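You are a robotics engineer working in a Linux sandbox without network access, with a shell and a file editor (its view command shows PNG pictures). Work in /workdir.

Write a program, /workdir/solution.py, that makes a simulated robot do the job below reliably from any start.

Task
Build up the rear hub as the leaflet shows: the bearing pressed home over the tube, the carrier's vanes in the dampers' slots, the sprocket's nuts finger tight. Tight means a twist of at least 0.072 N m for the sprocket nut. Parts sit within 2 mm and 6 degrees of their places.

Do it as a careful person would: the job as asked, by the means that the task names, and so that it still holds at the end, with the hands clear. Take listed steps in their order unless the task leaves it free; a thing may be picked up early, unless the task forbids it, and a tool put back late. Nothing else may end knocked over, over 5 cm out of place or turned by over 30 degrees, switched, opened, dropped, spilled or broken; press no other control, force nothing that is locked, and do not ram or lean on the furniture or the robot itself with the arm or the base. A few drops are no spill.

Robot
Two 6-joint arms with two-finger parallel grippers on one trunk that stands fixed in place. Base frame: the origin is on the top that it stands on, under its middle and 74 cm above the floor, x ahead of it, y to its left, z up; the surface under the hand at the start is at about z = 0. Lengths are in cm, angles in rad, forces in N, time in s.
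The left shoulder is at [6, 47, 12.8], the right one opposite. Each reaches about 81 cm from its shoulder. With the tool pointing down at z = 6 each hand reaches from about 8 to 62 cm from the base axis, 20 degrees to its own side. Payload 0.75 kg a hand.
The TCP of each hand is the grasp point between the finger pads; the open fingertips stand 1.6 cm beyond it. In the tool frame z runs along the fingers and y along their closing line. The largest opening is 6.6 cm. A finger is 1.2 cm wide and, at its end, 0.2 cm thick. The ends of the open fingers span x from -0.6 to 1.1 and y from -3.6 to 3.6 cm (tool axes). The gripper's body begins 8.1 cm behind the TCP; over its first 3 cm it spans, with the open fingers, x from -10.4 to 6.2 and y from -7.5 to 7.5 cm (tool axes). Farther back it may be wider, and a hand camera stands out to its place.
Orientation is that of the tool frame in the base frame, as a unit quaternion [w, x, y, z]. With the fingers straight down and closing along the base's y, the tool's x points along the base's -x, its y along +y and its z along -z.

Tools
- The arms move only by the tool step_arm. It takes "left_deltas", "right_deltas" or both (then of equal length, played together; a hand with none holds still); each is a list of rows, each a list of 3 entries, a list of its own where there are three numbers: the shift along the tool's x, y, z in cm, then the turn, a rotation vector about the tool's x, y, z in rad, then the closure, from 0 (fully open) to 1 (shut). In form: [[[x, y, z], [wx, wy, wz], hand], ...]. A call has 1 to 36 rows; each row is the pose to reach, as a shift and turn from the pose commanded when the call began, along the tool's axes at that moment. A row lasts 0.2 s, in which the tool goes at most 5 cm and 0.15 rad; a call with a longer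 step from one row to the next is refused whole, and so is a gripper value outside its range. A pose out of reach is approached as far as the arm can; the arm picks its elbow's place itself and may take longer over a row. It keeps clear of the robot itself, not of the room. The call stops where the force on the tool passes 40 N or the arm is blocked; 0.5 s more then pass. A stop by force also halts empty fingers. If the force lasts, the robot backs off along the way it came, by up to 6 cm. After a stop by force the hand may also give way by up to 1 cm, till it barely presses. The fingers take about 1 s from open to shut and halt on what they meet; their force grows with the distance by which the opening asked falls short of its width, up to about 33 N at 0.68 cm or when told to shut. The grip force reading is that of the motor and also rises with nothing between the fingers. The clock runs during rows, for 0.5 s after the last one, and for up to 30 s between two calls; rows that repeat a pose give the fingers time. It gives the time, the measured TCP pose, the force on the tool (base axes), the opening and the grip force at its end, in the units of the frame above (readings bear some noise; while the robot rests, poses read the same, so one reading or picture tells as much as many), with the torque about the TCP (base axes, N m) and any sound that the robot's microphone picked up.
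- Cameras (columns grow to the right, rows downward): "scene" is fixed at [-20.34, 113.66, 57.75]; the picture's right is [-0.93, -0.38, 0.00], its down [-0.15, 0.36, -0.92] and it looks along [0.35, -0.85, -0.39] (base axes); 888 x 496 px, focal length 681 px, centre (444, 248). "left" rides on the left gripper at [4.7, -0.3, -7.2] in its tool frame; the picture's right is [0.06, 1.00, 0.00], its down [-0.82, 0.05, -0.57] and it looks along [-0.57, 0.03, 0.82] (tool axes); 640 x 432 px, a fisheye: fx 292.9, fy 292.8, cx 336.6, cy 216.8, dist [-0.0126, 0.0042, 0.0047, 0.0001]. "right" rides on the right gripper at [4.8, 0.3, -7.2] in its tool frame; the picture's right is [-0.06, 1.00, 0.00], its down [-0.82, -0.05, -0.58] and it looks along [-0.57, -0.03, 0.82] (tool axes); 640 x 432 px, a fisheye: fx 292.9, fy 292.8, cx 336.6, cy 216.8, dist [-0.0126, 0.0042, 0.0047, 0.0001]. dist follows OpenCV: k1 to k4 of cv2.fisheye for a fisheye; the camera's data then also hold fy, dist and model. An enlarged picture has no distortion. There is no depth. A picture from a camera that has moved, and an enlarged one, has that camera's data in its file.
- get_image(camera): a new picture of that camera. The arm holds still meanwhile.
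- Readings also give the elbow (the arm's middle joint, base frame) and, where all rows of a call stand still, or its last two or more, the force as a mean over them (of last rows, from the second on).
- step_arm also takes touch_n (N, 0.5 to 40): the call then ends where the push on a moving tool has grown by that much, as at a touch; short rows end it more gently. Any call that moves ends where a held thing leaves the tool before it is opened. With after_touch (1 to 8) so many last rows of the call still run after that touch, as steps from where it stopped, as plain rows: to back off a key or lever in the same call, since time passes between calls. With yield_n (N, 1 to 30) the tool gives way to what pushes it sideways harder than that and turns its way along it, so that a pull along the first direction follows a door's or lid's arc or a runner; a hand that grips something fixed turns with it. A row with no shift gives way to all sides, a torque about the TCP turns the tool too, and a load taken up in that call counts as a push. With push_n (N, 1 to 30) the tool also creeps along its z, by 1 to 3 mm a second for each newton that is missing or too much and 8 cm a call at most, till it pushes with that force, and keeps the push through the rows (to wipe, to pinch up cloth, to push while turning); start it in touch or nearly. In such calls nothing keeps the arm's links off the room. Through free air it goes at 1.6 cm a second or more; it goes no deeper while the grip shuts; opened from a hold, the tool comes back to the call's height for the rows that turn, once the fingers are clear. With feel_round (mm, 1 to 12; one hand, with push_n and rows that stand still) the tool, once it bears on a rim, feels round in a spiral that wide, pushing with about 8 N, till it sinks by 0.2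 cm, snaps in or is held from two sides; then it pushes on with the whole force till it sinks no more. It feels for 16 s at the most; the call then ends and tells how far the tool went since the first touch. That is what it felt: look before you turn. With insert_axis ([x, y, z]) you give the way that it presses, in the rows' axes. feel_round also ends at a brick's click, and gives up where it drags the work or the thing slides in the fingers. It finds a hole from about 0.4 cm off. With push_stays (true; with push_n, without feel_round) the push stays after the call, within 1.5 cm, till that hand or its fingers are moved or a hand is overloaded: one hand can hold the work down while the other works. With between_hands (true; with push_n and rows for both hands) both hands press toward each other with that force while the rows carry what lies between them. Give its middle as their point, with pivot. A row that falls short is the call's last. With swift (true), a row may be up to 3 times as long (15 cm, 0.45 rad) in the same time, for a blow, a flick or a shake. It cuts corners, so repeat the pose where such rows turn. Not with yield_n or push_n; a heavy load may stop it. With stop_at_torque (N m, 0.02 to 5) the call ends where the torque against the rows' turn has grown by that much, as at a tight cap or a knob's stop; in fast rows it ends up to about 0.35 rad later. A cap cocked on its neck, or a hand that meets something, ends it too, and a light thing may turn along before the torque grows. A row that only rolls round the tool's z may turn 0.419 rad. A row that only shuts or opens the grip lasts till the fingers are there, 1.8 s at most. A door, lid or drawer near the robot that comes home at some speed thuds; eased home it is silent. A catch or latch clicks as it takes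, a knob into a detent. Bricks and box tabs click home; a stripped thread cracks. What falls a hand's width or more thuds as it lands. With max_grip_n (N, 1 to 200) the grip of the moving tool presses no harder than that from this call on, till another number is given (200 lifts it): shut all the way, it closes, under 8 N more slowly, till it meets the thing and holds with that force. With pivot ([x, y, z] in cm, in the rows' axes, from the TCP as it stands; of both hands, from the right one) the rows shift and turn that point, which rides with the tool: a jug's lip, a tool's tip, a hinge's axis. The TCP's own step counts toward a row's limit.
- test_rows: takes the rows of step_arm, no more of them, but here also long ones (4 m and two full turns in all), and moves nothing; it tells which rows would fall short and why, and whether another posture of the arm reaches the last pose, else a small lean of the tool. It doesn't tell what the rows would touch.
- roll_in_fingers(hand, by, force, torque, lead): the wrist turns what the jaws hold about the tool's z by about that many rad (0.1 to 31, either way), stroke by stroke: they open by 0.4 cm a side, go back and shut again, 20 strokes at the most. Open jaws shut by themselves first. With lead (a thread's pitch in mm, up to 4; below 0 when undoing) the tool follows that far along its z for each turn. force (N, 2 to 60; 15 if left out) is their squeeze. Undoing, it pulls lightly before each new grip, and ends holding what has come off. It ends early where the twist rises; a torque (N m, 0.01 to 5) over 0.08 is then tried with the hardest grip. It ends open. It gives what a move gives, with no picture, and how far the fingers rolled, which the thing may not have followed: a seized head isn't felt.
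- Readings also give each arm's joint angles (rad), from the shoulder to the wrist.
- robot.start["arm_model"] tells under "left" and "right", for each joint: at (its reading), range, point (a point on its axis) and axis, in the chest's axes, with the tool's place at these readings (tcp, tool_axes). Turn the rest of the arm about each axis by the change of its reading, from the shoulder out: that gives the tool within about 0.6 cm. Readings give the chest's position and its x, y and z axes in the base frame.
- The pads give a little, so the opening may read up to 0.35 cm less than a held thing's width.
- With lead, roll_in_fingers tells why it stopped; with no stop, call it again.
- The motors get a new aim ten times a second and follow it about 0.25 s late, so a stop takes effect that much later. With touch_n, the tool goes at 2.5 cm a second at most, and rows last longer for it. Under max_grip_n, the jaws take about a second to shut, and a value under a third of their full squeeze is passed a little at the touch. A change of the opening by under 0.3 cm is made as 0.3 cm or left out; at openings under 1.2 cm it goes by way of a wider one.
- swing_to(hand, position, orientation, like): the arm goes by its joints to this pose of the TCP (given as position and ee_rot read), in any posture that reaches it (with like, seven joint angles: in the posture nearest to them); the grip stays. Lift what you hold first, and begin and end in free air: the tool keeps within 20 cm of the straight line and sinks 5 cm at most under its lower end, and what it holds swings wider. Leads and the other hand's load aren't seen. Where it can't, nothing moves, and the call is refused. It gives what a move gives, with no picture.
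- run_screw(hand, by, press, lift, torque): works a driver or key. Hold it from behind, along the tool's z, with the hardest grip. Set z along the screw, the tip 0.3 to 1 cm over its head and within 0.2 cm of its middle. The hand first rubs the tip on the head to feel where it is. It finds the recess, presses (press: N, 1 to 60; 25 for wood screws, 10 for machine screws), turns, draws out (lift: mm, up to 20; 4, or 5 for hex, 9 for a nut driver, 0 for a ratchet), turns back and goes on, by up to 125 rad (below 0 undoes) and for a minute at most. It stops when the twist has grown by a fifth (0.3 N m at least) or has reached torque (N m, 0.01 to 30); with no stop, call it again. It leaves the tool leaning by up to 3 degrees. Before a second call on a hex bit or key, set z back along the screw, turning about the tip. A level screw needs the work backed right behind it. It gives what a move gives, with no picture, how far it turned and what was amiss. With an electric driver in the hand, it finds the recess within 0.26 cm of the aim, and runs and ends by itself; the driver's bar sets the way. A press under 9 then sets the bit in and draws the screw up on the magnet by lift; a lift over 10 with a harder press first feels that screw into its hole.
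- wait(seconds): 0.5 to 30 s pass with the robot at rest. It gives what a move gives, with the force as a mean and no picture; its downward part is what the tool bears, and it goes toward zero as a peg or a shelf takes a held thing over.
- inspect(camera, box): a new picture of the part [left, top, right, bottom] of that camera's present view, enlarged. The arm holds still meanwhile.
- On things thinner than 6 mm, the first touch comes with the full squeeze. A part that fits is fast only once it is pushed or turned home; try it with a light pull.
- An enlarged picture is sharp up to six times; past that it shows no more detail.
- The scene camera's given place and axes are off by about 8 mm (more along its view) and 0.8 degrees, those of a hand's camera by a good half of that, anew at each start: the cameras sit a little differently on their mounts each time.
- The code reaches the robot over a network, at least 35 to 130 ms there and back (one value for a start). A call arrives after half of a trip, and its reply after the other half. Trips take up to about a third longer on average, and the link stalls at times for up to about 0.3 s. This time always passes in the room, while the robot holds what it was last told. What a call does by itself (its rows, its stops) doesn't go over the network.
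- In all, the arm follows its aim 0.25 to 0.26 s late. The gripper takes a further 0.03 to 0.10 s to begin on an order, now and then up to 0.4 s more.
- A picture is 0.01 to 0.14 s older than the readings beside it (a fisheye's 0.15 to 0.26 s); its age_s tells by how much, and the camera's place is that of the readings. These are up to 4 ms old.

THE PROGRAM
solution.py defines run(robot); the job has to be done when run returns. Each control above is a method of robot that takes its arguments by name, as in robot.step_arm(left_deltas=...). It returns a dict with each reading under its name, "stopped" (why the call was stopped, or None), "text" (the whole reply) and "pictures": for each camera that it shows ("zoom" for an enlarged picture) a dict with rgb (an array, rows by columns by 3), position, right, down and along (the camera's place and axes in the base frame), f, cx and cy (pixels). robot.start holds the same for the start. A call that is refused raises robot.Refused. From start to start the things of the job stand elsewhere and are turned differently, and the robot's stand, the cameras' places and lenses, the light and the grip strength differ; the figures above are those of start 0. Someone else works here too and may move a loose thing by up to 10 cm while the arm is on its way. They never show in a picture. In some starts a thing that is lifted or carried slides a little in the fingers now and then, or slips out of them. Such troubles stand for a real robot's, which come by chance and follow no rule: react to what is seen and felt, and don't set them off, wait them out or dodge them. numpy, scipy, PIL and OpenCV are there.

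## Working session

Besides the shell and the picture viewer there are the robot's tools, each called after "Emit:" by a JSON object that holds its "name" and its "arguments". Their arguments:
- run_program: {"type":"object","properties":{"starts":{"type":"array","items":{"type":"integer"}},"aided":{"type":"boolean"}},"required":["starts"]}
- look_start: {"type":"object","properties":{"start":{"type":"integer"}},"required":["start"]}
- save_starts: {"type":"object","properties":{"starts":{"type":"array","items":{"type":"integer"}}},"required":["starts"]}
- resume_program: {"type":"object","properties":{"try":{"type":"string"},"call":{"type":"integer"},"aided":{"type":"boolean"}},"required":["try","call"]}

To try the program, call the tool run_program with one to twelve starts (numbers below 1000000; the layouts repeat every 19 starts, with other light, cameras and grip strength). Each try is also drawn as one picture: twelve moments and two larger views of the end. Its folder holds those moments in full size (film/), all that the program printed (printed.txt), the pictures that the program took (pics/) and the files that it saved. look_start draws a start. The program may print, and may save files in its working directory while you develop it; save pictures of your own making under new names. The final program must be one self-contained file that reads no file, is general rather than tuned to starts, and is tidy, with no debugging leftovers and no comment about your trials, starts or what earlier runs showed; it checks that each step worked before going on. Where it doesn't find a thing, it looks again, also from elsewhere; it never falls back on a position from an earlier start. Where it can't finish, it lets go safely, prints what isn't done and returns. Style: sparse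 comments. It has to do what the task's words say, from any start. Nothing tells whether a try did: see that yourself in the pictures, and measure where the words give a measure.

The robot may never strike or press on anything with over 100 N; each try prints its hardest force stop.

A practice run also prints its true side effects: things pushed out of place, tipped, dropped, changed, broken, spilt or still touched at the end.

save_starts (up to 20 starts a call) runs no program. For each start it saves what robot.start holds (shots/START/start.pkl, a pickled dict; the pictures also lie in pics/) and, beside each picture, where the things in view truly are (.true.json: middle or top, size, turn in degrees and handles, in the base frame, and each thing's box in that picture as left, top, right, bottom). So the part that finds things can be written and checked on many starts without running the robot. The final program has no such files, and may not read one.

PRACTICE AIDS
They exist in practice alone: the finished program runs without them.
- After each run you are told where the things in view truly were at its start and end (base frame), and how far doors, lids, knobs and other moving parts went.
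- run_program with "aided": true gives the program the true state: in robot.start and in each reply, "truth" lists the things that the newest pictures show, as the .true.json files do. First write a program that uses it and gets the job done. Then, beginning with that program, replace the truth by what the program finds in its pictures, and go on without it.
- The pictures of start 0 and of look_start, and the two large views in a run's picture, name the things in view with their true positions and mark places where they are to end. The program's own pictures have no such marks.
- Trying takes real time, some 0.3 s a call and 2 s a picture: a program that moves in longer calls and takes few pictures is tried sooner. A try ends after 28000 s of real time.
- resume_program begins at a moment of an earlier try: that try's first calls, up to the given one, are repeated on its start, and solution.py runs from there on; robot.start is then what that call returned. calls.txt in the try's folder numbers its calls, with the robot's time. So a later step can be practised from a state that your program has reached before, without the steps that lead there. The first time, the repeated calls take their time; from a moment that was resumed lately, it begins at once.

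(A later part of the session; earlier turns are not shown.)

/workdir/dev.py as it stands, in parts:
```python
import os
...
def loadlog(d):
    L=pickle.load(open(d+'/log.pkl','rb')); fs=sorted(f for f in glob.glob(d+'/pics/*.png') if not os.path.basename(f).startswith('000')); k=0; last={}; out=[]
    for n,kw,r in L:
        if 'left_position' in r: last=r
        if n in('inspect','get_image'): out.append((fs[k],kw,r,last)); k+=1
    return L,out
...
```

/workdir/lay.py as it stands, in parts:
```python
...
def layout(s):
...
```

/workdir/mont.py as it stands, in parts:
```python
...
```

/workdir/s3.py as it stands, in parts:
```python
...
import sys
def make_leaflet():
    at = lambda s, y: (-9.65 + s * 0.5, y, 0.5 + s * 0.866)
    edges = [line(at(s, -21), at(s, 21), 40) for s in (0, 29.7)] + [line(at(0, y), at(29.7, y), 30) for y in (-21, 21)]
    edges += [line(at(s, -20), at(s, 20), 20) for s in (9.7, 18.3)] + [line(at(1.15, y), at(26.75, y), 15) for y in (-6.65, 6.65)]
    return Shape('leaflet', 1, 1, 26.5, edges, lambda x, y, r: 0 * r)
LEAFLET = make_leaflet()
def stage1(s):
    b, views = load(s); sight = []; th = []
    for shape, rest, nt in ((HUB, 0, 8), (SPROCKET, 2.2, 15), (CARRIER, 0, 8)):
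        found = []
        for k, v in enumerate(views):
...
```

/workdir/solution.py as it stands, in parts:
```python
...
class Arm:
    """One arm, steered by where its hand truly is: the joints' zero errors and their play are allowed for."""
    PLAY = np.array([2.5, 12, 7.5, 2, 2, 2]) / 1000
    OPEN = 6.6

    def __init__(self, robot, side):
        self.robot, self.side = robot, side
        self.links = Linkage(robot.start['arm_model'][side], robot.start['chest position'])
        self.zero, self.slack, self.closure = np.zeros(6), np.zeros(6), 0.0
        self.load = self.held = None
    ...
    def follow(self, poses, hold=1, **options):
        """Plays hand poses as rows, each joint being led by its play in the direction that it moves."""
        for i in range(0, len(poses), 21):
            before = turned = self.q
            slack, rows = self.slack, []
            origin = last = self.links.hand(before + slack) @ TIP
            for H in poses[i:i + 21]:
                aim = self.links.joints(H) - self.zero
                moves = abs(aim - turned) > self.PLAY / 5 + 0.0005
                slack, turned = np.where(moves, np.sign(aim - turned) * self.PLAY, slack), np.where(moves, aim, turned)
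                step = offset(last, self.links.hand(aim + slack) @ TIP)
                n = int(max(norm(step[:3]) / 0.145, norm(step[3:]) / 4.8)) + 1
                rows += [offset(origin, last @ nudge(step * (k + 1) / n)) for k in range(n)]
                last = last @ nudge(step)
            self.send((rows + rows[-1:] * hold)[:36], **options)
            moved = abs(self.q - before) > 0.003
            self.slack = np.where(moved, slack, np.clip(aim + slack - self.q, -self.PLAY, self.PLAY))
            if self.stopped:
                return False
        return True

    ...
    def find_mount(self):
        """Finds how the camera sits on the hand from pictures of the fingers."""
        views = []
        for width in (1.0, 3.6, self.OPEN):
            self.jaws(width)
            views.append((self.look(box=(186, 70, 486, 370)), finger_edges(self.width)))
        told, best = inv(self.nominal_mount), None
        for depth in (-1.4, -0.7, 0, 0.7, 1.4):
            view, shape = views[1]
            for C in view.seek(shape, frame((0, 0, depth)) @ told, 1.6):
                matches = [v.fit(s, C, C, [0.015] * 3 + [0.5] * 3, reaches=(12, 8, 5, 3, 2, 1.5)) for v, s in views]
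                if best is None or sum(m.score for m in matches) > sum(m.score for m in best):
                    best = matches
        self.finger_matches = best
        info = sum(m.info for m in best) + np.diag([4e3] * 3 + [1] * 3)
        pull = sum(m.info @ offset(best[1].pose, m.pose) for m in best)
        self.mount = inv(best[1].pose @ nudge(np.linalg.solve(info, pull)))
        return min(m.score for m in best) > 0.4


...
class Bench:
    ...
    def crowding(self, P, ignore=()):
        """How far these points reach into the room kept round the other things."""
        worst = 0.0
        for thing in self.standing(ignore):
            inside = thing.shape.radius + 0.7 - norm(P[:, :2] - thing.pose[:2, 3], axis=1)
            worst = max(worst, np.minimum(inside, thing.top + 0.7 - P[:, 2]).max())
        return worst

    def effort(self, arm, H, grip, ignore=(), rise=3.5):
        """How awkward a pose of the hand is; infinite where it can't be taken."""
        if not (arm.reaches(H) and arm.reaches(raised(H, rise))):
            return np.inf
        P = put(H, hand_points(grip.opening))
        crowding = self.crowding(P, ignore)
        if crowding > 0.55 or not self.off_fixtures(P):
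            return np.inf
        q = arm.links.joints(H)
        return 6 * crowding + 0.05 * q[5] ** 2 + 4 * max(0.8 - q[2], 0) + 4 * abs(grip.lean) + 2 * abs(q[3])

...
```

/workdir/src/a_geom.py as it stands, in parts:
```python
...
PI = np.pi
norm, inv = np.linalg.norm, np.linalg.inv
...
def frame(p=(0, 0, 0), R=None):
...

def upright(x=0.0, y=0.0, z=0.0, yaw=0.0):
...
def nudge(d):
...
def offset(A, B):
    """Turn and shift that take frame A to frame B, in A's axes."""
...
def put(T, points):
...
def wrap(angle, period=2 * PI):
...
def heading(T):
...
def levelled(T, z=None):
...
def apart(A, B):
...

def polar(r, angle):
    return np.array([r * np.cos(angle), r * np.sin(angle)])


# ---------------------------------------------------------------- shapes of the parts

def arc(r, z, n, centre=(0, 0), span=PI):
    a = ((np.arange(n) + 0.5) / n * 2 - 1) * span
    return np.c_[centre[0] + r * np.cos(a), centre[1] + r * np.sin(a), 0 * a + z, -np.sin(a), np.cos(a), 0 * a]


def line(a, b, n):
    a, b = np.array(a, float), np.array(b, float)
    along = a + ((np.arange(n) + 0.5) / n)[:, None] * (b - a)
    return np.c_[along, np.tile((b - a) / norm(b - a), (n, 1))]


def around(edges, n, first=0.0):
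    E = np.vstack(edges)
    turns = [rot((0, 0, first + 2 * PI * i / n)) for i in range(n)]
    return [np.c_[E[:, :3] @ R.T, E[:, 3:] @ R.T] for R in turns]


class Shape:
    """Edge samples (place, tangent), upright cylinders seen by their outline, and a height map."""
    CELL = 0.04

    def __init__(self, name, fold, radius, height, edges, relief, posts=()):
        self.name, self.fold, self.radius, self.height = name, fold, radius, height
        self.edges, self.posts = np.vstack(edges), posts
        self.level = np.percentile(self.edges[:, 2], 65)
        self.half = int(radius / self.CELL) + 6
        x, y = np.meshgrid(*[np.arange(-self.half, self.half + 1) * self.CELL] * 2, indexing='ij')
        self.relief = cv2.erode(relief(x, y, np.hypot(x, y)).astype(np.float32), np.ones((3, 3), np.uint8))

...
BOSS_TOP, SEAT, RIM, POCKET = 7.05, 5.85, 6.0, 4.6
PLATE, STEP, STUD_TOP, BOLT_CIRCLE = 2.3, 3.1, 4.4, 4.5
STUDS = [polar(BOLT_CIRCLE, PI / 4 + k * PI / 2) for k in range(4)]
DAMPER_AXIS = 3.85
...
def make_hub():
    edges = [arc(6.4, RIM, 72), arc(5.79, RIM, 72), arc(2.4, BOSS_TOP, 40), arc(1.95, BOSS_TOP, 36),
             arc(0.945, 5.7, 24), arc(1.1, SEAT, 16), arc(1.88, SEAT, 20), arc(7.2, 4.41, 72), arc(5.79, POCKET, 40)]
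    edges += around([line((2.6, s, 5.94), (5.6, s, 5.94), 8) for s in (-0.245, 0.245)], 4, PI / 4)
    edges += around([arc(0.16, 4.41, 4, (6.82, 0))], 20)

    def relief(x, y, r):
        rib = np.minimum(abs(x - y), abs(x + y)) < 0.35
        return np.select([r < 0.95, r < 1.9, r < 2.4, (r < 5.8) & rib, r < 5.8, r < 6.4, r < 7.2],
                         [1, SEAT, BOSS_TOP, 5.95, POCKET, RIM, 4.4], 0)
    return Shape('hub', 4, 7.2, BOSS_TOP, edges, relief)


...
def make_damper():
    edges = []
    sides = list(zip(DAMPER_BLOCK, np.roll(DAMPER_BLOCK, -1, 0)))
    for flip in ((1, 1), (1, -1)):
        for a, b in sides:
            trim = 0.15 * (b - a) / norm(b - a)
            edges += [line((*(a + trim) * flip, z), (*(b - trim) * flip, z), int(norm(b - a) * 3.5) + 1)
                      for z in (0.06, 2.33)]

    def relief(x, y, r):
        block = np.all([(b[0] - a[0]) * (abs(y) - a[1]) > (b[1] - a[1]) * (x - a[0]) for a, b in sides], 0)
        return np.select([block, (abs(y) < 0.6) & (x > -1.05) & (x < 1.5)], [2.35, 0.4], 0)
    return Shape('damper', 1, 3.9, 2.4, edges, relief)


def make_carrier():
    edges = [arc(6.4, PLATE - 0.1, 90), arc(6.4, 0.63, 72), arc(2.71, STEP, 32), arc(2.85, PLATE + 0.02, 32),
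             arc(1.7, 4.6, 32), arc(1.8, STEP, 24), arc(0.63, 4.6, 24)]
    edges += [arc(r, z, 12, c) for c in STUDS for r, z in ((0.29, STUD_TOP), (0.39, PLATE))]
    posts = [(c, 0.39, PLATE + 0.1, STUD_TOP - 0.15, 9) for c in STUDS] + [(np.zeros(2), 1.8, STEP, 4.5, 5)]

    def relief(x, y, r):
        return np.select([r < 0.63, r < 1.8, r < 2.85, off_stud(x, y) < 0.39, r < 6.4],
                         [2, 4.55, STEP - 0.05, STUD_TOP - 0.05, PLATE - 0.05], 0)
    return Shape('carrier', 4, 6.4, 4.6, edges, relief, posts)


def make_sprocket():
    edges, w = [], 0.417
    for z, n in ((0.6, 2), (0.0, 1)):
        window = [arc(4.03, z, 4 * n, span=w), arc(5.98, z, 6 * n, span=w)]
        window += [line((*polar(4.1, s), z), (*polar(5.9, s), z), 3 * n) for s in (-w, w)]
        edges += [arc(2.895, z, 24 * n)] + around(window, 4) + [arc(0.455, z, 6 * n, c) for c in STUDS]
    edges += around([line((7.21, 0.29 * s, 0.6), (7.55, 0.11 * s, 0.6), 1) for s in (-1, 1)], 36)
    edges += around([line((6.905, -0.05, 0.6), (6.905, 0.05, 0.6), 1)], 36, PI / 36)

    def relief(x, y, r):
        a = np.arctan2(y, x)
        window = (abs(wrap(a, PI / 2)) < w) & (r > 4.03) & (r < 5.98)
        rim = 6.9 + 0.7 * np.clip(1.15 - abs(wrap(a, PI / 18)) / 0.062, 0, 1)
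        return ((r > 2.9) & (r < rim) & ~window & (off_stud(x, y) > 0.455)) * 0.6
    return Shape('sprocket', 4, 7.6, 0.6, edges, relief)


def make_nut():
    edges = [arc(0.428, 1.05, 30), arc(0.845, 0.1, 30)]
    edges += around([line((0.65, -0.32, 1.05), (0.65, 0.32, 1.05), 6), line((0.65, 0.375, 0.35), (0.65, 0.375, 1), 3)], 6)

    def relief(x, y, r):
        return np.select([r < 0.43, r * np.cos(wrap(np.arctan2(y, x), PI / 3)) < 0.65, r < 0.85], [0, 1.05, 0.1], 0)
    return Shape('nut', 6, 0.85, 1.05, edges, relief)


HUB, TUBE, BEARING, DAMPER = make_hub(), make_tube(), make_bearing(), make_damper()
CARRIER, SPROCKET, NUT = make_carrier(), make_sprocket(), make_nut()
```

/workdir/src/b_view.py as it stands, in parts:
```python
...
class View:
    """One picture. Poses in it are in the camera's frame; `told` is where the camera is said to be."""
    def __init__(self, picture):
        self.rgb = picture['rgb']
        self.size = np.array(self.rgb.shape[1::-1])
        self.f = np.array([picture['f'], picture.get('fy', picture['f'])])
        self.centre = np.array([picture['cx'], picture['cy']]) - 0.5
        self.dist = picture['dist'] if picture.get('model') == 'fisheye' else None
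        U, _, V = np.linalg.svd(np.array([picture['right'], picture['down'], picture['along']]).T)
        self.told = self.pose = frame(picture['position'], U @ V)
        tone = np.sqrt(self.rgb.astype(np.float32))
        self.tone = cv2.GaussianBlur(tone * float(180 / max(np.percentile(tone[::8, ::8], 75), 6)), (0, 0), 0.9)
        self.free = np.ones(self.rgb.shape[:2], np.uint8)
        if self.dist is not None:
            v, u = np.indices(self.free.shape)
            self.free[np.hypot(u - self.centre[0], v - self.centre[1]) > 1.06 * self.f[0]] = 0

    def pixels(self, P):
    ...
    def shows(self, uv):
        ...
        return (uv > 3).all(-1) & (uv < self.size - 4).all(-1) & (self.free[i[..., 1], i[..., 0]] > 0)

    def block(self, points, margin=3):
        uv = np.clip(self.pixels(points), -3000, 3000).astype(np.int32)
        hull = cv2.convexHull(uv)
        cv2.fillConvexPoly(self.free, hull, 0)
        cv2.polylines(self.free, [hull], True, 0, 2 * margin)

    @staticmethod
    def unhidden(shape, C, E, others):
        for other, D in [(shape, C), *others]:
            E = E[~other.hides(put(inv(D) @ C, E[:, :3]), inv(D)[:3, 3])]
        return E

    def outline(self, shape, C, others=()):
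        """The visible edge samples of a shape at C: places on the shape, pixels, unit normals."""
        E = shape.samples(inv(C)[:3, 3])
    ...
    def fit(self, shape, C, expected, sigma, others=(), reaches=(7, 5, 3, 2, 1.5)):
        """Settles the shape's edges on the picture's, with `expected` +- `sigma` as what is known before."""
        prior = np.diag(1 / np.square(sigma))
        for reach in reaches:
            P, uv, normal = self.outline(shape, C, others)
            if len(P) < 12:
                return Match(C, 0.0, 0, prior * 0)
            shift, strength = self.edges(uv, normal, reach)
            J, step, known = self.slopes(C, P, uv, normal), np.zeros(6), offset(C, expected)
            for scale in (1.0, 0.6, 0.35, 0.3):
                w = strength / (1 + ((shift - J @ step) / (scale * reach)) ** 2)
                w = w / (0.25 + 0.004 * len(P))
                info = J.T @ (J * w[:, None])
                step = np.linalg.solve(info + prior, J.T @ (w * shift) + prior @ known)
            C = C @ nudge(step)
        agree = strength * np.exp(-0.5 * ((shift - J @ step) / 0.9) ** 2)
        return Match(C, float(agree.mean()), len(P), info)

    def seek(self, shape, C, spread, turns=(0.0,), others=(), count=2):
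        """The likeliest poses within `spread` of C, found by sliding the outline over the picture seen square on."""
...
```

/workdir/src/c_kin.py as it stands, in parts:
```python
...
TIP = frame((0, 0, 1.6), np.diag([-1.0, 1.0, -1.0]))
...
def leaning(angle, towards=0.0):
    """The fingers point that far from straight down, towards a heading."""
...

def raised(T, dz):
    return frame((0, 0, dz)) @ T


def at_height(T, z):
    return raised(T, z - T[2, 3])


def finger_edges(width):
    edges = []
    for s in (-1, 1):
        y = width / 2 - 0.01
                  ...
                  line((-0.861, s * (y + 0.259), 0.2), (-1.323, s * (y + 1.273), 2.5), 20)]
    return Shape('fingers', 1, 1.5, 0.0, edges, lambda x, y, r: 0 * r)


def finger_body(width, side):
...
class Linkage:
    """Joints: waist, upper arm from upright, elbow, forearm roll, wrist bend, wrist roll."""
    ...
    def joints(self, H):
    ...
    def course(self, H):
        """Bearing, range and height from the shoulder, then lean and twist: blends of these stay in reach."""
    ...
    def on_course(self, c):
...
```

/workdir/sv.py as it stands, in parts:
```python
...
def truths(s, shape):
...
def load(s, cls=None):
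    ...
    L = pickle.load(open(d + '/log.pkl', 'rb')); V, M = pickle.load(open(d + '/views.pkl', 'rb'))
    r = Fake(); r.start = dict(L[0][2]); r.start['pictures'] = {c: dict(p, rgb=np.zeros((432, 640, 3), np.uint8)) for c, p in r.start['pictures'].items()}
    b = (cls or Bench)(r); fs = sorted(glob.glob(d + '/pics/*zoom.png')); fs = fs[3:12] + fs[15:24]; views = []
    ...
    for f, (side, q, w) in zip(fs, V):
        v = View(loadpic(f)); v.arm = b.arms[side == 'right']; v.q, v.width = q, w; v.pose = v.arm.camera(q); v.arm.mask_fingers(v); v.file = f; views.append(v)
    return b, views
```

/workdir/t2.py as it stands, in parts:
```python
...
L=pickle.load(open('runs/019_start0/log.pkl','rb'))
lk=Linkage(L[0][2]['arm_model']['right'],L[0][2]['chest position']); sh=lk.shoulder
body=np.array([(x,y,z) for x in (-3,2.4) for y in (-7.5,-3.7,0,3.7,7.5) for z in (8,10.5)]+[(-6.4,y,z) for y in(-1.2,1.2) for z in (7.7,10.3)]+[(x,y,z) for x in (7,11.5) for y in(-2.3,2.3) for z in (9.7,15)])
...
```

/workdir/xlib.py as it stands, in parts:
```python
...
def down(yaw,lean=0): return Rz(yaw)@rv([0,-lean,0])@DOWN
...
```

```bash
cd /workdir && cut -c1-170 runs/014_start14/printed.txt; cut -c1-170 runs/015_start14/printed.txt; cat x9.py | cut -c1-250; cut -c1-170 runs/022_start14/printed.txt | head -40
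```

```text
  press 10 [-0.04 -0.40 0.02 deg | -0.05 0.02 0.07] w 2.97 F [1.5 1.5 8.6]  None
  press 20 [-0.12 -0.75 0.13 deg | -0.12 0.03 0.08] w 2.97 F [ 2.6  7.2 16.6]  None
  press 28 [-0.16 -1.26 0.30 deg | -0.13 0.04 0.06] w 2.97 F [ 4.1 10.  25.1]  None
  press 35 [-0.26 -1.88 -0.20 deg | -0.15 0.06 -0.03] w 2.97 F [ 5.3  9.6 33.8]  snap
   bearing c[25.8, -7.9, 6.5] yaw -105.0 tilt 0 z[5.9, 7.1]
pick True score 0.74 w 3.44 F [ 0.2 -0.2  5.8]  (33.97 -26.09 -0.01 | -2.9 tilt 0.0) [-0.07 -0.45 -0.44 deg | -0.12 0.06 -0.03]
  held 0.71 [0.26 -0.12 -0.15 deg | 0.00 0.04 0.00] w 3.44 F [ 0.7  0.  -6.4] 
  held 0.75 [-0.23 -0.16 0.07 deg | 0.01 -0.01 0.01] w 3.44 F [-0.8 -3.4 -5.2] 
  lined True [0.12 0.10 -0.11 deg | 0.02 -0.00 2.26] 33
  sink [0.12 0.10 -0.09 deg | 0.08 0.03 1.74] w 3.44 F [-0.3 -0.4 -3.3]  None
  sink [0.22 0.04 -0.08 deg | 0.12 0.05 1.51] w 3.44 F [-0.3  0.3 -2.8]  None
  sink [0.17 -0.06 -0.17 deg | 0.12 0.01 1.35] w 3.44 F [-0.1 -2.   3.7]  None
  sink [0.21 -0.21 0.09 deg | 0.08 -0.02 1.27] w 3.44 F [-1.4 -4.  11.9]  None
   carrier c[25.8, -7.9, 7.7] yaw -158.0 tilt 0 z[5.4, 10.0] hub c[25.8, -7.9, 3.5] yaw 112.0 tilt 0 z[0.0, 7.1] (25.79 -7.98 0.00 | 20.9 tilt 0.0)
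calls 42
0.741693388384651 0
pick True score 0.89 w 1.15 F [ 0.  -1.8  7. ]  (34.57 10.75 2.21 | 179.2 tilt 0.0) [0.31 0.08 0.11 deg | 0.12 0.02 -0.11] 10
  held 0.85 [0.39 -0.25 -0.30 deg | 0.03 0.04 -0.01] w 1.15 F [ 0.8 -0.4 -5.6]  rear sprocket c[34.3, 11.2, 4.2] yaw -91.0 tilt 1 z[3.8, 4.6]
  held 0.75 [0.01 -0.06 -0.02 deg | 0.00 0.00 -0.01] w 1.15 F [-1.5  5.5 -6.1]  rear sprocket c[26.0, -7.7, 13.2] yaw -158.0 tilt 1 z[12.7, 13.6]
  base 0.74 n 141 [0.00 0.00 0.17 deg | -0.14 -0.06 0.02]
  lined True [-0.37 0.06 -0.40 deg | 0.03 0.10 2.40] 25
  sink [-0.35 0.17 -0.17 deg | 0.01 0.08 1.77] w 1.15 F [ 2.1 -7.6 -3. ]  None
  sink [-0.22 0.26 -0.06 deg | 0.01 0.14 1.68] w 1.15 F [ 1.9 -4.5 -3.7]  None
  sink [-0.11 0.24 -0.05 deg | 0.02 0.15 1.31] w 1.15 F [ 2.1 -6.  -3.8]  None
  sink [0.01 0.22 -0.05 deg | -0.01 0.19 1.12] w 1.15 F [ 2.2 -5.7 -3.7]  None
  sink [0.23 0.17 -0.05 deg | 0.03 0.24 0.94] w 1.15 F [ 1.6 -3.9 -3.4]  None
  sink [0.34 0.15 -0.04 deg | 0.03 0.23 0.80] w 1.15 F [ 1.1 -3.5  2.3]  None
  sink [0.90 0.04 -0.04 deg | 0.03 0.24 0.79] w 1.15 F [ 1.2 -3.7  3.8]  None
  sink [1.15 0.10 -0.03 deg | 0.04 0.30 0.79] w 1.15 F [ 0.3 -0.1  2.9]  None
  sink [1.49 0.04 -0.03 deg | 0.04 0.29 0.79] w 1.15 F [ 0.3 -0.4  7.3]  None
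   carrier c[25.9, -8.2, 7.7] yaw -158.0 tilt 0 z[5.4, 10.0] rear sprocket c[25.9, -8.2, 8.0] yaw -158.0 tilt 0 z[7.7, 8.3] (25.78 -8.39 7.71 | 111.1 tilt 0.0)
calls 40
def run(robot):
    robot = Rec(robot)
    try:
        b, hub = resume(robot, '013_start14', '020_start14'); arm = b.arms[1]; b.arms[0].parked = True
        c = b.of(CARRIER)[0]; s = b.of(SPROCKET)[0]
        nut = min(b.of(NUT), key=lambda t: arm.span(t.pose))
        H = arm.hand; nut.pose = upright(H[0, 3], H[1, 3], 8.35); nut.rest = 8.35; s.pose = at_height(c.pose, 7.7)
        arm.closure = 1 - 2.8 / 6.6
        arm.move(raised(levelled(H), 2.5))
        v = arm.look(nut.bounds(1.0)); arm.mask_fingers(v)
        m = best_match(v, nut, 1, (.006, .006, .3, 1, 1, .3), turns=np.arange(6) * PI / 18); nut.pose = levelled(v.pose @ m.pose); print('nut %.2f' % m.score, fmt(nut.pose), tr(robot, 'nut', nut.pose))
        P = min(turns_of(nut.pose, NUT), key=lambda P: abs(arm.links.joints(P @ upright(yaw=PI / 2))[5] + 2.2))
        goal = at_height(P, 8.35) @ upright(0, 0, .5, PI / 2)
        arm.move(raised(goal, 2.5)); arm.line_up(raised(goal, .4)); arm.sink_to(goal[2, 3]); print(fd(offset(goal, arm.hand)))
        def twist(a, tag, n=1, **kw):
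            arm.send([np.r_[0, 0, a * (k + 1) / n, 0, 0, 0] for k in range(n)], **kw); r = arm.reply
            print(robot.n, tag, 'q5 %.4f' % r['right_joint angles'][6], r['right_moment'], 'w %.2f' % arm.width, r['right_contact_force'], r.get('heard'), r['stopped'], r['clock'])
        arm.jaws(0); print(st(arm), robot.n)
        hits = 0
        for k in range(60):
            twist(.2 if hits == 0 and abs(arm.reply['right_moment'][2]) < .04 and k < 5 else .08, 'grip')
            hits += abs(arm.reply['right_moment'][2]) > .2
            if hits > 6 or arm.q[5] > 2.8: break
        arm.jaws(2.4); arm.look(nut.bounds(1.0)); print(tr(robot, 'nut', nut.pose), tr(robot, 'carrier', nut.pose), tr(robot, 'hub', nut.pose))
    finally:
        robot.save()
nut 0.78 (29.81 -10.27 8.40 | 47.5 tilt 0.0) nut c[29.9, -10.0, 8.8] yaw 48.0 tilt 0 z[8.3, 9.3]
[-0.04 0.01 -0.32 deg | 0.07 0.05 -0.04]
w 1.20 F [-0.1  0.6  6.8]  10
11 grip q5 -2.2780 [-0.17, -0.06, 0.04] w 1.20 [-0.6, 0.2, 3.1] None None 664.1
12 grip q5 -2.1990 [-0.12, -0.1, 0.05] w 1.20 [-0.4, 1.2, 4.5] None None 665.0
13 grip q5 -2.1150 [0.1, 0.08, 0.01] w 1.20 [0.8, 3.1, 2.1] None None 665.8
14 grip q5 -1.9130 [-0.06, -0.08, 0.01] w 1.20 [1.5, 3.2, 2.5] None None 666.7
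15 grip q5 -1.7330 [0.03, -0.09, 0.13] w 1.20 [0.9, 2.3, 1.2] None None 667.5
16 grip q5 -1.6600 [-0.09, 0.04, 0.18] w 1.20 [1.1, 1.3, 4.3] None None 668.4
17 grip q5 -1.5870 [-0.11, 0.02, 0.29] w 1.20 [1.1, 0.8, 4.8] None None 669.2
18 grip q5 -1.5150 [-0.06, 0.03, 0.3] w 1.23 [0.5, 0.0, 3.8] None None 670.0
19 grip q5 -1.4350 [-0.04, 0.1, 0.36] w 1.23 [-0.3, -0.4, 3.2] None None 671.1
20 grip q5 -1.3600 [0.03, -0.1, 0.38] w 1.26 [0.8, 1.3, 1.8] None None 671.9
21 grip q5 -1.2690 [-0.03, 0.03, 0.3] w 1.29 [-0.7, -2.3, 7.4] None None 672.7
22 grip q5 -1.1900 [0.01, 0.06, 0.26] w 1.34 [0.1, -3.0, 7.0] None None 673.5
23 grip q5 -1.1070 [0.0, 0.0, 0.24] w 1.34 [-1.1, -2.6, 6.8] None None 674.4
nut c[29.9, -10.1, 8.8] yaw -9.0 tilt 0 z[8.3, 9.3] carrier c[25.8, -8.1, 7.7] yaw -161.0 tilt 0 z[5.4, 10.0] hub c[25.9, -8.1, 3.5] yaw 111.0 tilt 0 z[0.0, 7.1]
```

```bash
cd /workdir && grep -n -B3 -A2 "MOVED" runs/*/printed.txt | cut -c1-200 | head -60; grep -h -o "stopped in row[^|]*" runs/*/printed.txt | sed 's/[0-9]\+/N/g' | cut -c1-140 | sort | uniq -c
```

```text
      2 stopped in row N (right hand): the force on the tool passed its limit at N N (the readings are from after the stop); the commanded pose is n
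```

```bash
cd /workdir && cat > t4.py <<'EOF'
from dev import *
for d in sorted(glob.glob('runs/0[01]*')):
    try: L = pickle.load(open(d + '/log.pkl', 'rb'))
    except Exception: continue
    seen = {}
    for i, (n, kw, r) in enumerate(L):
        t = r.get('truth')
        if r.get('stopped'): print(d, i, 'STOP', r['stopped'][:200])
        if not t: continue
        t = t['things'] if isinstance(t, dict) else t
        for x in t:
            if x['name'] in ('rear wheel hub', 'sprocket carrier', 'rear sprocket', 'distance tube', 'wheel bearing'):
                p = seen.get(x['name'])
                if p and norm(np.array(p[1]['centre'][:2]) - x['centre'][:2]) > 1.5 and abs(x['centre'][2] - p[1]['centre'][2]) < .2: print(d, x['name'], p[0], p[1]['centre'], p[1]['yaw'], '->', i, x['centre'], x['yaw'], x['tilt'])
                if x['tilt'] > 30 and (not p or p[1]['tilt'] < 30): print(d, i, 'TILTED', x['name'], x['centre'], x['tilt'])
                seen[x['name']] = (i, x)
EOF
python3 t4.py
```

```text
runs/013_start14 117 STOP stopped in row 3 (right hand): the force on the tool passed its limit at 42 N (the readings are from after the stop); the commanded pose is now the measured one
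runs/013_start8 106 STOP stopped in row 2 (right hand): the force on the tool passed its limit at 44 N (the readings are from after the stop); the commanded pose is now the measured one
```

```bash
cd /workdir && grep -n "False" runs/0[01]*/printed.txt | cut -c1-220 | head; cat > t5.py <<'EOF'
from dev import *
from lay import layout
for d in sorted(glob.glob('runs/0[012]*')):
    try: L = pickle.load(open(d + '/log.pkl', 'rb'))
    except Exception: continue
    s = int(d.split('start')[1]) % 19; T = layout(s); told = set()
    for i, (n, kw, r) in enumerate(L):
        t = r.get('truth')
        if not t: continue
        t = t['things'] if isinstance(t, dict) else t
        for x in t:
            if x['foot_top_z'][0] < .1 and x['name'] != 'leaflet':
                e = min([norm(np.array(y['centre'][:2]) - x['centre'][:2]) for y in T if y['name'] == x['name']], default=0)
                k = (x['name'], round(x['centre'][0] / 3), round(x['centre'][1] / 3))
                if 2 < e and k not in told: told.add(k); print(d, i, x['name'], x['centre'], x['yaw'], x['tilt'], '%.1f' % e)
EOF
python3 t5.py
```

```text
runs/013_start8/printed.txt:65:damper pick False score 0.65 w 4.75 F [0.1 0.9 1.6]  (12.97 -33.22 -0.13 | 67.2 tilt 0.0) [0.22 0.01 0.06 deg | 0.04 0.25 2.08]
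runs/018_start0/printed.txt:4:False
runs/004_start1 3 sprocket nut [7.0, 5.1, 0.5] 94.0 0 5.2
runs/008_start12 62 rear wheel hub [28.8, -0.4, 4.1] 94.0 5 5.7
runs/008_start6 61 rear wheel hub [23.5, 2.0, 3.6] -80.0 1 5.7
runs/024_start191 12 sprocket nut [7.0, 5.1, 0.5] 94.0 0 5.2
```

```bash
cd /workdir && cp -r src src_old && python3 - <<'EOF'
import re
p='src/a_geom.py'; s=open(p).read()
s=s.replace('''def polar(r, angle):
    return np.array([r * np.cos(angle), r * np.sin(angle)])
''','''def polar(r, angle):
    return np.array([r * np.cos(angle), r * np.sin(angle)])


def off_segment(points, a, b):
    """How far points of the plane lie from the segment a-b."""
    d = b - a
    t = np.clip(((points - a) * d).sum(-1) / ((d * d).sum(-1) + 1e-9), 0, 1)
    return norm(points - a - t[..., None] * d, axis=-1)


def motions(T):
    """Takes a small turn and shift given in a frame at T to the same motion in the frame that T is given in."""
    R = T[:3, :3]
    return np.block([[R, np.zeros((3, 3))], [np.cross(T[:3, 3], R.T).T, R]])


def raised(T, dz):
    return frame((0, 0, dz)) @ T


def at_height(T, z):
    return raised(T, z - T[2, 3])


def turned(T, n):
    return [T @ upright(yaw=2 * PI * k / n) for k in range(n)]
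''')
s=s.replace('''def line(a, b, n):''','''def drum(r, height, centre=(0, 0)):
    return np.vstack([arc(r, z, 16, centre)[:, :3] for z in (0, height)])


def line(a, b, n):''')
s=s.replace('''    def __init__(self, name, fold, radius, height, edges, relief, posts=()):
        self.name, self.fold, self.radius, self.height = name, fold, radius, height
        self.edges, self.posts = np.vstack(edges), posts
''','''    def __init__(self, name, fold, radius, height, edges, relief=lambda x, y, r: 0 * r, posts=(), turns=1):
        self.name, self.fold, self.radius, self.height = name, fold, radius, height
        self.edges, self.posts = np.vstack(edges), posts
        self.turns = np.arange(turns) * 2 * PI / max(fold, 1) / turns
''')
s=s.replace("Shape('hub', 4, 7.2, BOSS_TOP, edges, relief)","Shape('hub', 4, 7.2, BOSS_TOP, edges, relief, turns=12)")
s=s.replace("Shape('damper', 1, 3.9, 2.4, edges, relief)","Shape('damper', 1, 3.9, 2.4, edges, relief, turns=40)")
s=s.replace("edges, relief, posts)","edges, relief, posts, turns=12)")
s=s.replace("Shape('sprocket', 4, 7.6, 0.6, edges, relief)","Shape('sprocket', 4, 7.6, 0.6, edges, relief, turns=20)")
s=s.replace("Shape('nut', 6, 0.85, 1.05, edges, relief)","Shape('nut', 6, 0.85, 1.05, edges, relief, turns=3)")
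s=s.replace('''HUB, TUBE, BEARING, DAMPER =''','''def make_leaflet():
    def at(slope, y):
        return -9.65 + 0.5 * slope, y, 0.5 + 0.866 * slope
    edges = [line(at(s, -21), at(s, 21), 40) for s in (0, 29.7)] + [line(at(0, y), at(29.7, y), 30) for y in (-21, 21)]
    edges += [line(at(s, -20), at(s, 20), 20) for s in (9.7, 18.3)]
    edges += [line(at(1.15, y), at(26.75, y), 15) for y in (-6.65, 6.65)]
    return Shape('leaflet', 1, 1, 26.5, edges)


HUB, TUBE, BEARING, DAMPER =''')
s=s.replace("CARRIER, SPROCKET, NUT = make_carrier(), make_sprocket(), make_nut()","CARRIER, SPROCKET, NUT, LEAFLET = make_carrier(), make_sprocket(), make_nut(), make_leaflet()\nSTAND = Shape('stand', 0, 6.8, 2.2, [arc(6.8, 2.2, 8)])")
s=s.replace('''class Shape:
    """Edge samples (place, tangent), upright cylinders seen by their outline, and a height map."""''','''class Shape:
    """Edge samples (place, tangent), upright cylinders seen by their outline, and a height map. Fold 0 is round."""''')
open(p,'w').write(s)

p='src/b_view.py'; s=open(p).read()
s=s.replace('''        self.free = np.ones(self.rgb.shape[:2], np.uint8)
''','''        self.marked = (cv2.Sobel(self.tone, -1, 1, 0) ** 2 + cv2.Sobel(self.tone, -1, 0, 1) ** 2).sum(2) > 60 ** 2
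        self.free = np.ones(self.rgb.shape[:2], np.uint8)
''')
a=s.index('    def block('); b=s.index('    @staticmethod')
s=s[:a]+'''    def area(self, points, margin=0):
        """The pixels that the hull of these points covers."""
        mask, points = np.zeros_like(self.free), points[points[:, 2] > 0.5]
        if len(points) > 2:
            hull = cv2.convexHull(np.clip(self.pixels(points), -3000, 3000).astype(np.int32))
            cv2.fillConvexPoly(mask, hull, 1)
            cv2.polylines(mask, [hull], True, 1, 2 * margin + 1)
        return mask > 0

    def block(self, points):
        self.free[self.area(points, 3)] = 0

    def marks(self, points):
        """How many pixels of sharp edges show within the hull of these points; the bare table has next to none."""
        return int((self.area(points) & self.marked & (self.free > 0)).sum())

    def clues(self, z, step, least):
        """The squares of a level grid in which the picture shows something."""
        rays = self.rays(np.argwhere(self.marked & (self.free > 0))[:, ::-1]) @ self.pose[:3, :3].T
        rays, eye = rays[rays[:, 2] < -0.6 * norm(rays, axis=1)], self.pose[:3, 3]
        squares = np.rint((eye[:2] + rays[:, :2] * (z - eye[2]) / rays[:, 2:]) / step) @ (1, 1j)
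        squares, counts = np.unique(squares, return_counts=True)
        return [(s.real * step, s.imag * step) for s in squares[counts >= least]]

'''+s[b:]
s=s.replace('''        prior = np.diag(1 / np.square(sigma))
''','''        sigma = np.diag(sigma) if np.ndim(sigma) == 1 else sigma
        prior = inv(sigma @ sigma.T)
''')
open(p,'w').write(s)

p='src/c_kin.py'; s=open(p).read()
s=s.replace('''def raised(T, dz):
    return frame((0, 0, dz)) @ T


def at_height(T, z):
    return raised(T, z - T[2, 3])


''','').replace("edges, lambda x, y, r: 0 * r)","edges)")
open(p,'w').write(s)
EOF
cat > src/d_arm.py <<'EOF'


class Hitch(Exception):
    """Something didn't go as planned, and the step has to be tried afresh."""


class Arm:
    """One arm, steered by where its hand truly is: the joints' zero errors and their play are allowed for."""
    PLAY = np.array([2.5, 12, 7.5, 2, 2, 2]) / 1000
    STIFFNESS = np.array([400, 370, 250, 100, 100, 100])
    OPEN = 6.6

    def __init__(self, robot, side):
        self.robot, self.side = robot, side
        self.links = Linkage(robot.start['arm_model'][side], robot.start['chest position'])
        self.zero, self.slack, self.closure = np.zeros(6), np.zeros(6), 0.0
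        self.load = self.grip = self.held = None
        self.parked, self.sounds = False, ''
        self.note(robot.start)
        self.lens = View(robot.start['pictures'][side])
        self.mount = self.nominal_mount = inv(self.hand) @ self.lens.told
        self.finger_matches = []

    def note(self, reply):
        w, x, y, z = reply[self.side + '_ee_rot']
        tool = frame(reply[self.side + '_position'], Rotation.from_quat([x, y, z, w]).as_matrix())
        self.q = self.links.joints(tool @ TIP)
        self.width, self.push = reply[self.side + '_width'], reply[self.side + '_contact_force'][2]
        self.twist, self.stopped = reply[self.side + '_moment'][2], reply.get('stopped')
        self.sounds += str(reply.get('heard') or '')

    @property
    def hand(self):
        return self.links.hand(self.q + self.zero)

    @property
    def height(self):
        return self.hand[2, 3]

    def camera(self, q):
        return self.links.hand(q + self.zero) @ self.mount

    def reaches(self, H):
        q = self.links.joints(H) - self.zero
        return bool(((q > self.links.LOW) & (q < self.links.HIGH)).all())

    def bearing(self, T):
        return np.arctan2(*(T[:2, 3] - self.links.shoulder[:2])[::-1])

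    def span(self, T):
        return norm(T[:2, 3] - self.links.shoulder[:2])

    def aloft(self, inward, span, lean=0.0):
        """A pose high over the table, swung that far from straight ahead towards the other arm."""
        return self.links.on_course([-np.sign(self.links.shoulder[1]) * inward, span, 11.5, 0, -lean, 0])

    def path(self, start, goal, pace):
        a, b = self.links.course(start), self.links.course(goal)
        d = b - a
        travel = norm([d[0] * max(a[1], b[1]), d[1], d[2]])
        turn = norm(d[3:5]) + abs(d[0] + d[5])
        n = max(travel / pace, turn / 0.13)
        ramp = np.r_[0.35, 0.7] if n > 3 else np.zeros(0)
        steps = np.r_[ramp, np.ones(int(np.ceil(max(n - 2 * ramp.sum(), 1)))), ramp[::-1]]
        return [self.links.on_course(a + d * t) for t in np.cumsum(steps) / steps.sum()]

    def send(self, rows, may_stop=False, **options):
        rows = [[list(map(float, r[3:])), list(map(float, r[:3])), float(self.closure)] for r in rows]
        self.note(self.robot.step_arm(**{self.side + '_deltas': rows}, **options))
        if self.stopped:
            self.slack = np.zeros(6)
        if self.load and self.width < self.grip.width - 0.45:
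            lost, self.load = self.load, None
            lost.pose, lost.known = levelled(self.hand @ self.held, 0), False
            raise Hitch(f'the {lost.shape.name} slipped out of the fingers')
        if self.stopped and not may_stop:
            raise Hitch(self.stopped)

    def follow(self, poses, hold=1):
        """Plays hand poses as rows, each joint being led by its play in the direction that it moves."""
        poses = list(poses)
        while poses:
            before = latest = self.q
            slack, rows = self.slack, []
            origin = last = self.links.hand(before + slack) @ TIP
            while poses and len(rows) < 28:
                aim = self.links.joints(poses.pop(0)) - self.zero
                moves = abs(aim - latest) > self.PLAY / 5 + 0.0005
                slack, latest = np.where(moves, np.sign(aim - latest) * self.PLAY, slack), np.where(moves, aim, latest)
                step = offset(last, self.links.hand(aim + slack) @ TIP)
                n = int(max(norm(step[:3]) / 0.145, norm(step[3:]) / 4.7)) + 1
                rows += [offset(origin, last @ nudge(step * (k + 1) / n)) for k in range(n)]
                last = last @ nudge(step)
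            self.send((rows + rows[-1:] * hold)[:36])
            moved = abs(self.q - before) > 0.003
            self.slack = np.where(moved, slack, np.clip(aim + slack - self.q, -self.PLAY, self.PLAY))

    def move(self, *goals, pace=4.0, hold=1):
        poses = [self.hand]
        for goal in goals:
            poses += self.path(poses[-1], goal, pace)
        self.follow(poses[1:], hold)

    def rise(self, dz, pace=1.5):
        self.move(raised(self.hand, dz), pace=pace)

    def line_up(self, goal, point=(0, 0, 0), within=0.05):
        """Comes down to just over the goal, so that every large joint ends turning one way, and trims the rest."""
        self.move(frame((*polar(0.65, self.bearing(goal) + PI / 2), 2.6)) @ goal, pace=3, hold=0)
        self.move(raised(goal, 1.7), raised(goal, 0.7), pace=0.5)
        for _ in range(6):
            H = self.hand
            here, miss = put(H, point), put(goal, point) - put(H, point)
            if norm(miss[:2]) < within and miss[2] > -0.45:
                return
            bend = np.clip(miss[:2] @ polar(1, self.bearing(H)), -0.15, 0.15) / self.links.palm
            drop = max(-miss[2], 0) * 0.4
            self.move(frame(here + (*miss[:2], -drop)) @ leaning(bend, self.bearing(H)) @ frame(-here) @ H, pace=0.5)
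        if norm((put(goal, point) - put(self.hand, point))[:2]) > 0.25:
            raise Hitch('the hand does not get to its place')

    def lower(self, z, step=0.45, touch=3.5):
        """Goes straight down to a height in short steps; stops early, and says so, where it touches something."""
        least = self.push
        for _ in range(int((self.height - z) / step) + 6):
            left = self.height - z
            if left < 0.08:
                return False
            self.rise(-min(step, left - 0.1 * (left > 0.4)), pace=0.4)
            if self.push > least + touch:
                return True
            least = min(least + 0.7, self.push)
        return self.height > z + 0.2

    def bear(self, force, rows):
        """Leads the joints by as much as they give under a straight downward push of this force."""
        before, slack, tip = self.q, self.slack, self.links.hand(self.q)[2, 3]
        levers = np.array([tip - self.links.hand(before + 1e-4 * e)[2, 3] for e in np.eye(6)]) * 100
        lead = force * levers / self.STIFFNESS
        origin = self.links.hand(before + slack) @ TIP
        aims = [before + slack + (lead - slack) * min(k / rows, 1) for k in range(1, rows + 3)]
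        self.send([offset(origin, self.links.hand(aim) @ TIP) for aim in aims], may_stop=True)
        if not self.stopped:
            self.slack = lead + before - self.q

    def roll(self, angle, pace, **options):
        n = int(abs(angle) / pace) + 1
        self.send([np.r_[0, 0, angle * min(k / n, 1), 0, 0, 0] for k in range(1, n + 3)], **options)

    def set_opening(self, width):
        self.closure = np.clip(1 - width / self.OPEN, 0, 1)

    def jaws(self, width):
        self.set_opening(width)
        self.send([np.zeros(6)])

    def look(self, points=None, box=(176, 0, 496, 320)):
        """An enlarged picture, of these places if any are given, with the fingers masked."""
        if points is not None:
            uv = self.lens.pixels(put(inv(self.camera(self.q)), points))
            low, high = uv.min(0), uv.max(0)
            half = np.clip((high - low).max() / 2, 54, 214)
            middle = np.clip((low + high) / 2, half, self.lens.size - half)
            box = [*(middle - half), *(middle + half)]
        view = View(self.robot.inspect(camera=self.side, box=[int(v) for v in box])['pictures']['zoom'])
        view.arm, view.q, view.pose = self, self.q, self.camera(self.q)
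        view.load = self.load and (self.load.shape, inv(self.mount) @ self.held)
        for side in (-1, 1) if self.finger_matches else ():
            view.block(put(inv(self.mount), finger_body(self.width, side)))
        return view

    def find_mount(self):
        """Finds how the camera sits on the hand from pictures of the fingers."""
        views = []
        for width in (1.0, 3.6, self.OPEN):
            self.jaws(width)
            views.append((self.look(box=(186, 70, 486, 370)), finger_edges(self.width)))
        view, shape = views[1]
        starts = [C for depth in (-1.4, -0.7, 0, 0.7, 1.4)
                  for C in view.seek(shape, frame((0, 0, depth)) @ inv(self.nominal_mount), 1.6)]
        tries = [[v.fit(s, C, C, [0.015] * 3 + [0.5] * 3, reaches=(12, 8, 5, 3, 2, 1.5)) for v, s in views]
                 for C in starts]
        best = max(tries, key=lambda matches: sum(m.score for m in matches))
        if min(m.score for m in best) < 0.45:
            raise Hitch('the fingers do not show clearly')
        info = sum(m.info for m in best) + np.diag([4e3] * 3 + [1] * 3)
        pull = sum(m.info @ offset(best[1].pose, m.pose) for m in best)
        self.mount, self.finger_matches = inv(best[1].pose @ nudge(np.linalg.solve(info, pull))), best
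EOF
cat > src/e_cal.py <<'EOF'


def weight(info, turn, shift):
    """Root of a match's information, capped by what the shapes and the arm's model are good for."""
    covariance = inv(info + 1e-6 * np.eye(6)) + np.diag([turn ** 2] * 3 + [shift ** 2] * 3)
    return np.linalg.cholesky(inv(covariance)).T


def calibrate(arms, sightings):
    """Finds the joints' zero errors and the cameras' mounts from (view, thing, match) of things at rest.

    Returns the sightings that agree with the result."""
    things = list({id(t): t for _, t, _ in sightings}.values())
    rests = [t.pose for t in things]
    usual = np.r_[0.012, 0.005, 0.005, 0.045, 0.045, 0.045, [0.009] * 3, 0.5, 0.5, 1.0]
    weights = [weight(m.info, 0.002, 0.03) for _, _, m in sightings]
    finger_weights = [[weight(m.info, 0.003, 0.03) for m in arm.finger_matches] for arm in arms]

    def misfit(x):
        out = []
        for arm, own, roots in zip(arms, x[:12 * len(arms)].reshape(-1, 12), finger_weights):
            arm.zero, arm.mount = own[:6], arm.nominal_mount @ nudge(own[6:])
            out += [own / usual] + [W @ offset(m.pose, inv(arm.mount)) for m, W in zip(arm.finger_matches, roots)]
        for thing, rest, own in zip(things, rests, x[12 * len(arms):].reshape(-1, 3)):
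            thing.pose = rest @ upright(own[0], own[1], 0, own[2])
        for (view, thing, match), W in zip(sightings, weights):
            miss = offset(match.pose, inv(view.arm.camera(view.q)) @ thing.pose)
            miss[2] = wrap(miss[2], 2 * PI / thing.shape.fold)
            out.append(W @ miss)
        return np.concatenate(out)

    x = np.concatenate([np.r_[arm.zero, offset(arm.nominal_mount, arm.mount)] for arm in arms]
                       + [np.zeros(3 * len(things))])
    x = least_squares(misfit, x, loss='soft_l1', x_scale='jac', max_nfev=25).x
    x = least_squares(misfit, x, loss='cauchy', f_scale=2.5, x_scale='jac', max_nfev=15).x
    misses = norm(misfit(x)[-6 * len(sightings):].reshape(-1, 6), axis=1)
    return [sighting for sighting, miss in zip(sightings, misses) if miss < 9]
EOF
cat > src/f_table.py <<'EOF'


# ---------------------------------------------------------------- what stands where

class Thing:
    def __init__(self, shape, rest=0.0, pose=None):
        self.shape, self.rest, self.pose = shape, rest, pose
        self.known, self.fitted = pose is not None, shape is HUB

    @property
    def xy(self):
        return self.pose[:2, 3]

    @property
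    def top(self):
        return self.rest + self.shape.height

    def bounds(self, margin=0.0):
        return put(self.pose, drum(self.shape.radius + margin, self.shape.height))


class Table:
    """The things on the table, and finding them in pictures."""

    def __init__(self, arms):
        self.arms, self.leaflet = arms, None
        self.hub, self.carrier, self.sprocket = Thing(HUB), Thing(CARRIER), Thing(SPROCKET, STAND.height)
        self.things = [self.hub, self.carrier, self.sprocket]
        self.things += [Thing(shape) for shape in [TUBE, BEARING] + [DAMPER, NUT] * 4]

    @property
    def crown(self):
        """The uppermost large part of the assembly."""
        return [t for t in (self.hub, self.carrier, self.sprocket) if t.fitted][-1]

    def loose(self, shape=None):
        return [t for t in self.things if not t.fitted and t.shape is not STAND and shape in (None, t.shape)]

    def standing(self, ignore=()):
        return [t for t in self.things if t.known and t not in ignore and all(t is not arm.load for arm in self.arms)]

    def place(self, thing, pose):
        """Notes where a thing is; what is fitted together moves together."""
        if thing.pose is not None and thing.fitted:
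            turn = wrap(heading(pose) - heading(thing.pose), 2 * PI / thing.shape.fold)
            change = upright(*pose[:3, 3], heading(thing.pose) + turn) @ inv(thing.pose)
            for part in self.things:
                if part.fitted:
                    part.pose, part.known = change @ part.pose, True
        else:
            thing.pose, thing.known = pose, True

    def miss(self, thing):
        for part in self.things:
            if part is thing or part.fitted and thing.fitted:
                part.known = False

    def off_fixtures(self, P, margin=1.5):
        """Whether these points keep off the leaflet, the robot's post and the arms' feet."""
        if self.leaflet is not None:
            x, y, z = put(inv(self.leaflet), P).T
            if ((x > 0.56 * z - 9.9 - margin) & (x < 10 + margin) & (abs(y) < 21 + margin) & (z < 26.5 + margin)).any():
                return False
        if (norm(P[:, :2], axis=1) < np.where(P[:, 2] < 8, 5.5, 3.5)).any():
            return False
        low = P[P[:, 2] < 18, :2]
        return not any((norm(low - arm.links.shoulder[:2], axis=1) < 8).any() for arm in self.arms)

    def crowding(self, P, ignore=()):
        """How far these points reach into the room kept round the other things."""
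        worst = 0.0
        for thing in self.standing(ignore):
            inside = thing.shape.radius + 0.7 - norm(P[:, :2] - thing.xy, axis=1)
            worst = max(worst, np.minimum(inside, thing.top + 0.7 - P[:, 2]).max())
        return worst

    def candidates(self, shape, rest, view, rough=False):
        """Matches of a shape wherever the picture shows something, best first."""
        step = 12 if shape.radius > 5 else 8 if shape.radius > 1 else 6
        sigma = (0.05, 0.05, 0.3, 2, 2, 1.5) if rough else (0.008, 0.008, 0.3 if shape.fold else 0.01, 1, 1, 0.2)
        reaches = (10, 7, 5, 3, 2, 1.5) if shape.radius > 5 else (4, 3, 2, 1.5)
        matches = []
        for x, y in view.clues(rest + shape.level, step, 300 if shape.radius > 5 else 25):
            if -8 < x < 72:
                C = inv(view.pose) @ upright(x, y, rest)
                starts = view.seek(shape, C, 0.55 * step, shape.turns, count=1 if shape.radius > 5 else 2)
                matches += [view.fit(shape, D, D, sigma, reaches=reaches) for D in starts]
        return sorted((m for m in matches if m.score > 0.5 and m.samples > 0.2 * len(shape.edges)), key=lambda m: -m.score)

    def large_sightings(self, views):
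        """Finds hub, carrier and sprocket in pictures from cameras that aren't calibrated yet."""
        sightings = []
        for thing in (self.hub, self.carrier, self.sprocket):
            found = [(view, m) for view in views for m in self.candidates(thing.shape, thing.rest, view, rough=True)[:1]]
            view, best = max(found, key=lambda entry: entry[1].score, default=(None, None))
            if best and best.score > 0.6:
                thing.pose, thing.known = levelled(view.pose @ best.pose, thing.rest), True
                sightings += [(v, thing, m) for v, m in found if apart(v.pose @ m.pose, thing.pose) < 9]
        return sightings

    def find_leaflet(self, views):
        finds = []
        for view in views:
            view.pose = view.arm.camera(view.q)
            for x in range(44, 81, 6):
                for y in range(-30, 31, 6):
                    C = inv(view.pose) @ upright(x, y)
                    match = view.fit(LEAFLET, C, C, (0.006, 0.006, 0.1, 5, 5, 0.3), reaches=(30, 20, 14, 9, 6, 4, 2, 1.5))
                    finds.append((match.score * min(1, match.samples / 120), levelled(view.pose @ match.pose, 0)))
        score, pose = max(finds, key=lambda find: find[0])
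        if score > 0.45:
            self.leaflet = pose

    def mask_known(self, view):
        """Masks all that is accounted for; a thing whose place shows bare table counts as missing."""
        C = inv(view.pose)
        solids = [drum(5.3, 4), drum(3, 20)] + [drum(7.5, 3, arm.links.shoulder[:2]) for arm in self.arms]
        if self.leaflet is not None:
            corners = ((-10.3, 0), (10.3, 0), (-3, 13), (5.2, 26.8))
            solids.append(put(self.leaflet, [(x, y, z) for y in np.linspace(-21.7, 21.7, 9) for x, z in corners]))
        for solid in solids:
            view.block(put(C, solid))
        if view.load:
            shape, D = view.load
            view.block(put(D, drum(shape.radius + 0.3, shape.height)))
        for thing in self.standing():
            outline = put(C, thing.bounds(0.5))
            if not thing.fitted and view.shows(view.pixels(outline)).all() and view.marks(outline) < 5:
                self.miss(thing)
        for thing in self.standing():
            view.block(put(C, thing.bounds(0.4)))

    def take_stock(self, views):
        """Looks for every missing thing among what the pictures show and isn't accounted for."""
        for view in views:
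            view.pose = view.arm.camera(view.q)
            self.mask_known(view)
        for group in ((HUB, CARRIER, SPROCKET), (DAMPER, BEARING, TUBE, NUT)):
            missing = [t for t in [self.crown] + self.loose() if not t.known and t.shape in group]
            wanted = {(t.shape, rest) for t in missing for rest in ([t.rest] if t.fitted else [t.rest, 0.0])}
            finds = [(self.merit(view, shape, match), shape, rest, view, match) for shape, rest in wanted
                     for view in views for match in self.candidates(shape, rest, view)]
            for merit, shape, rest, view, match in sorted(finds, key=lambda find: -find[0]):
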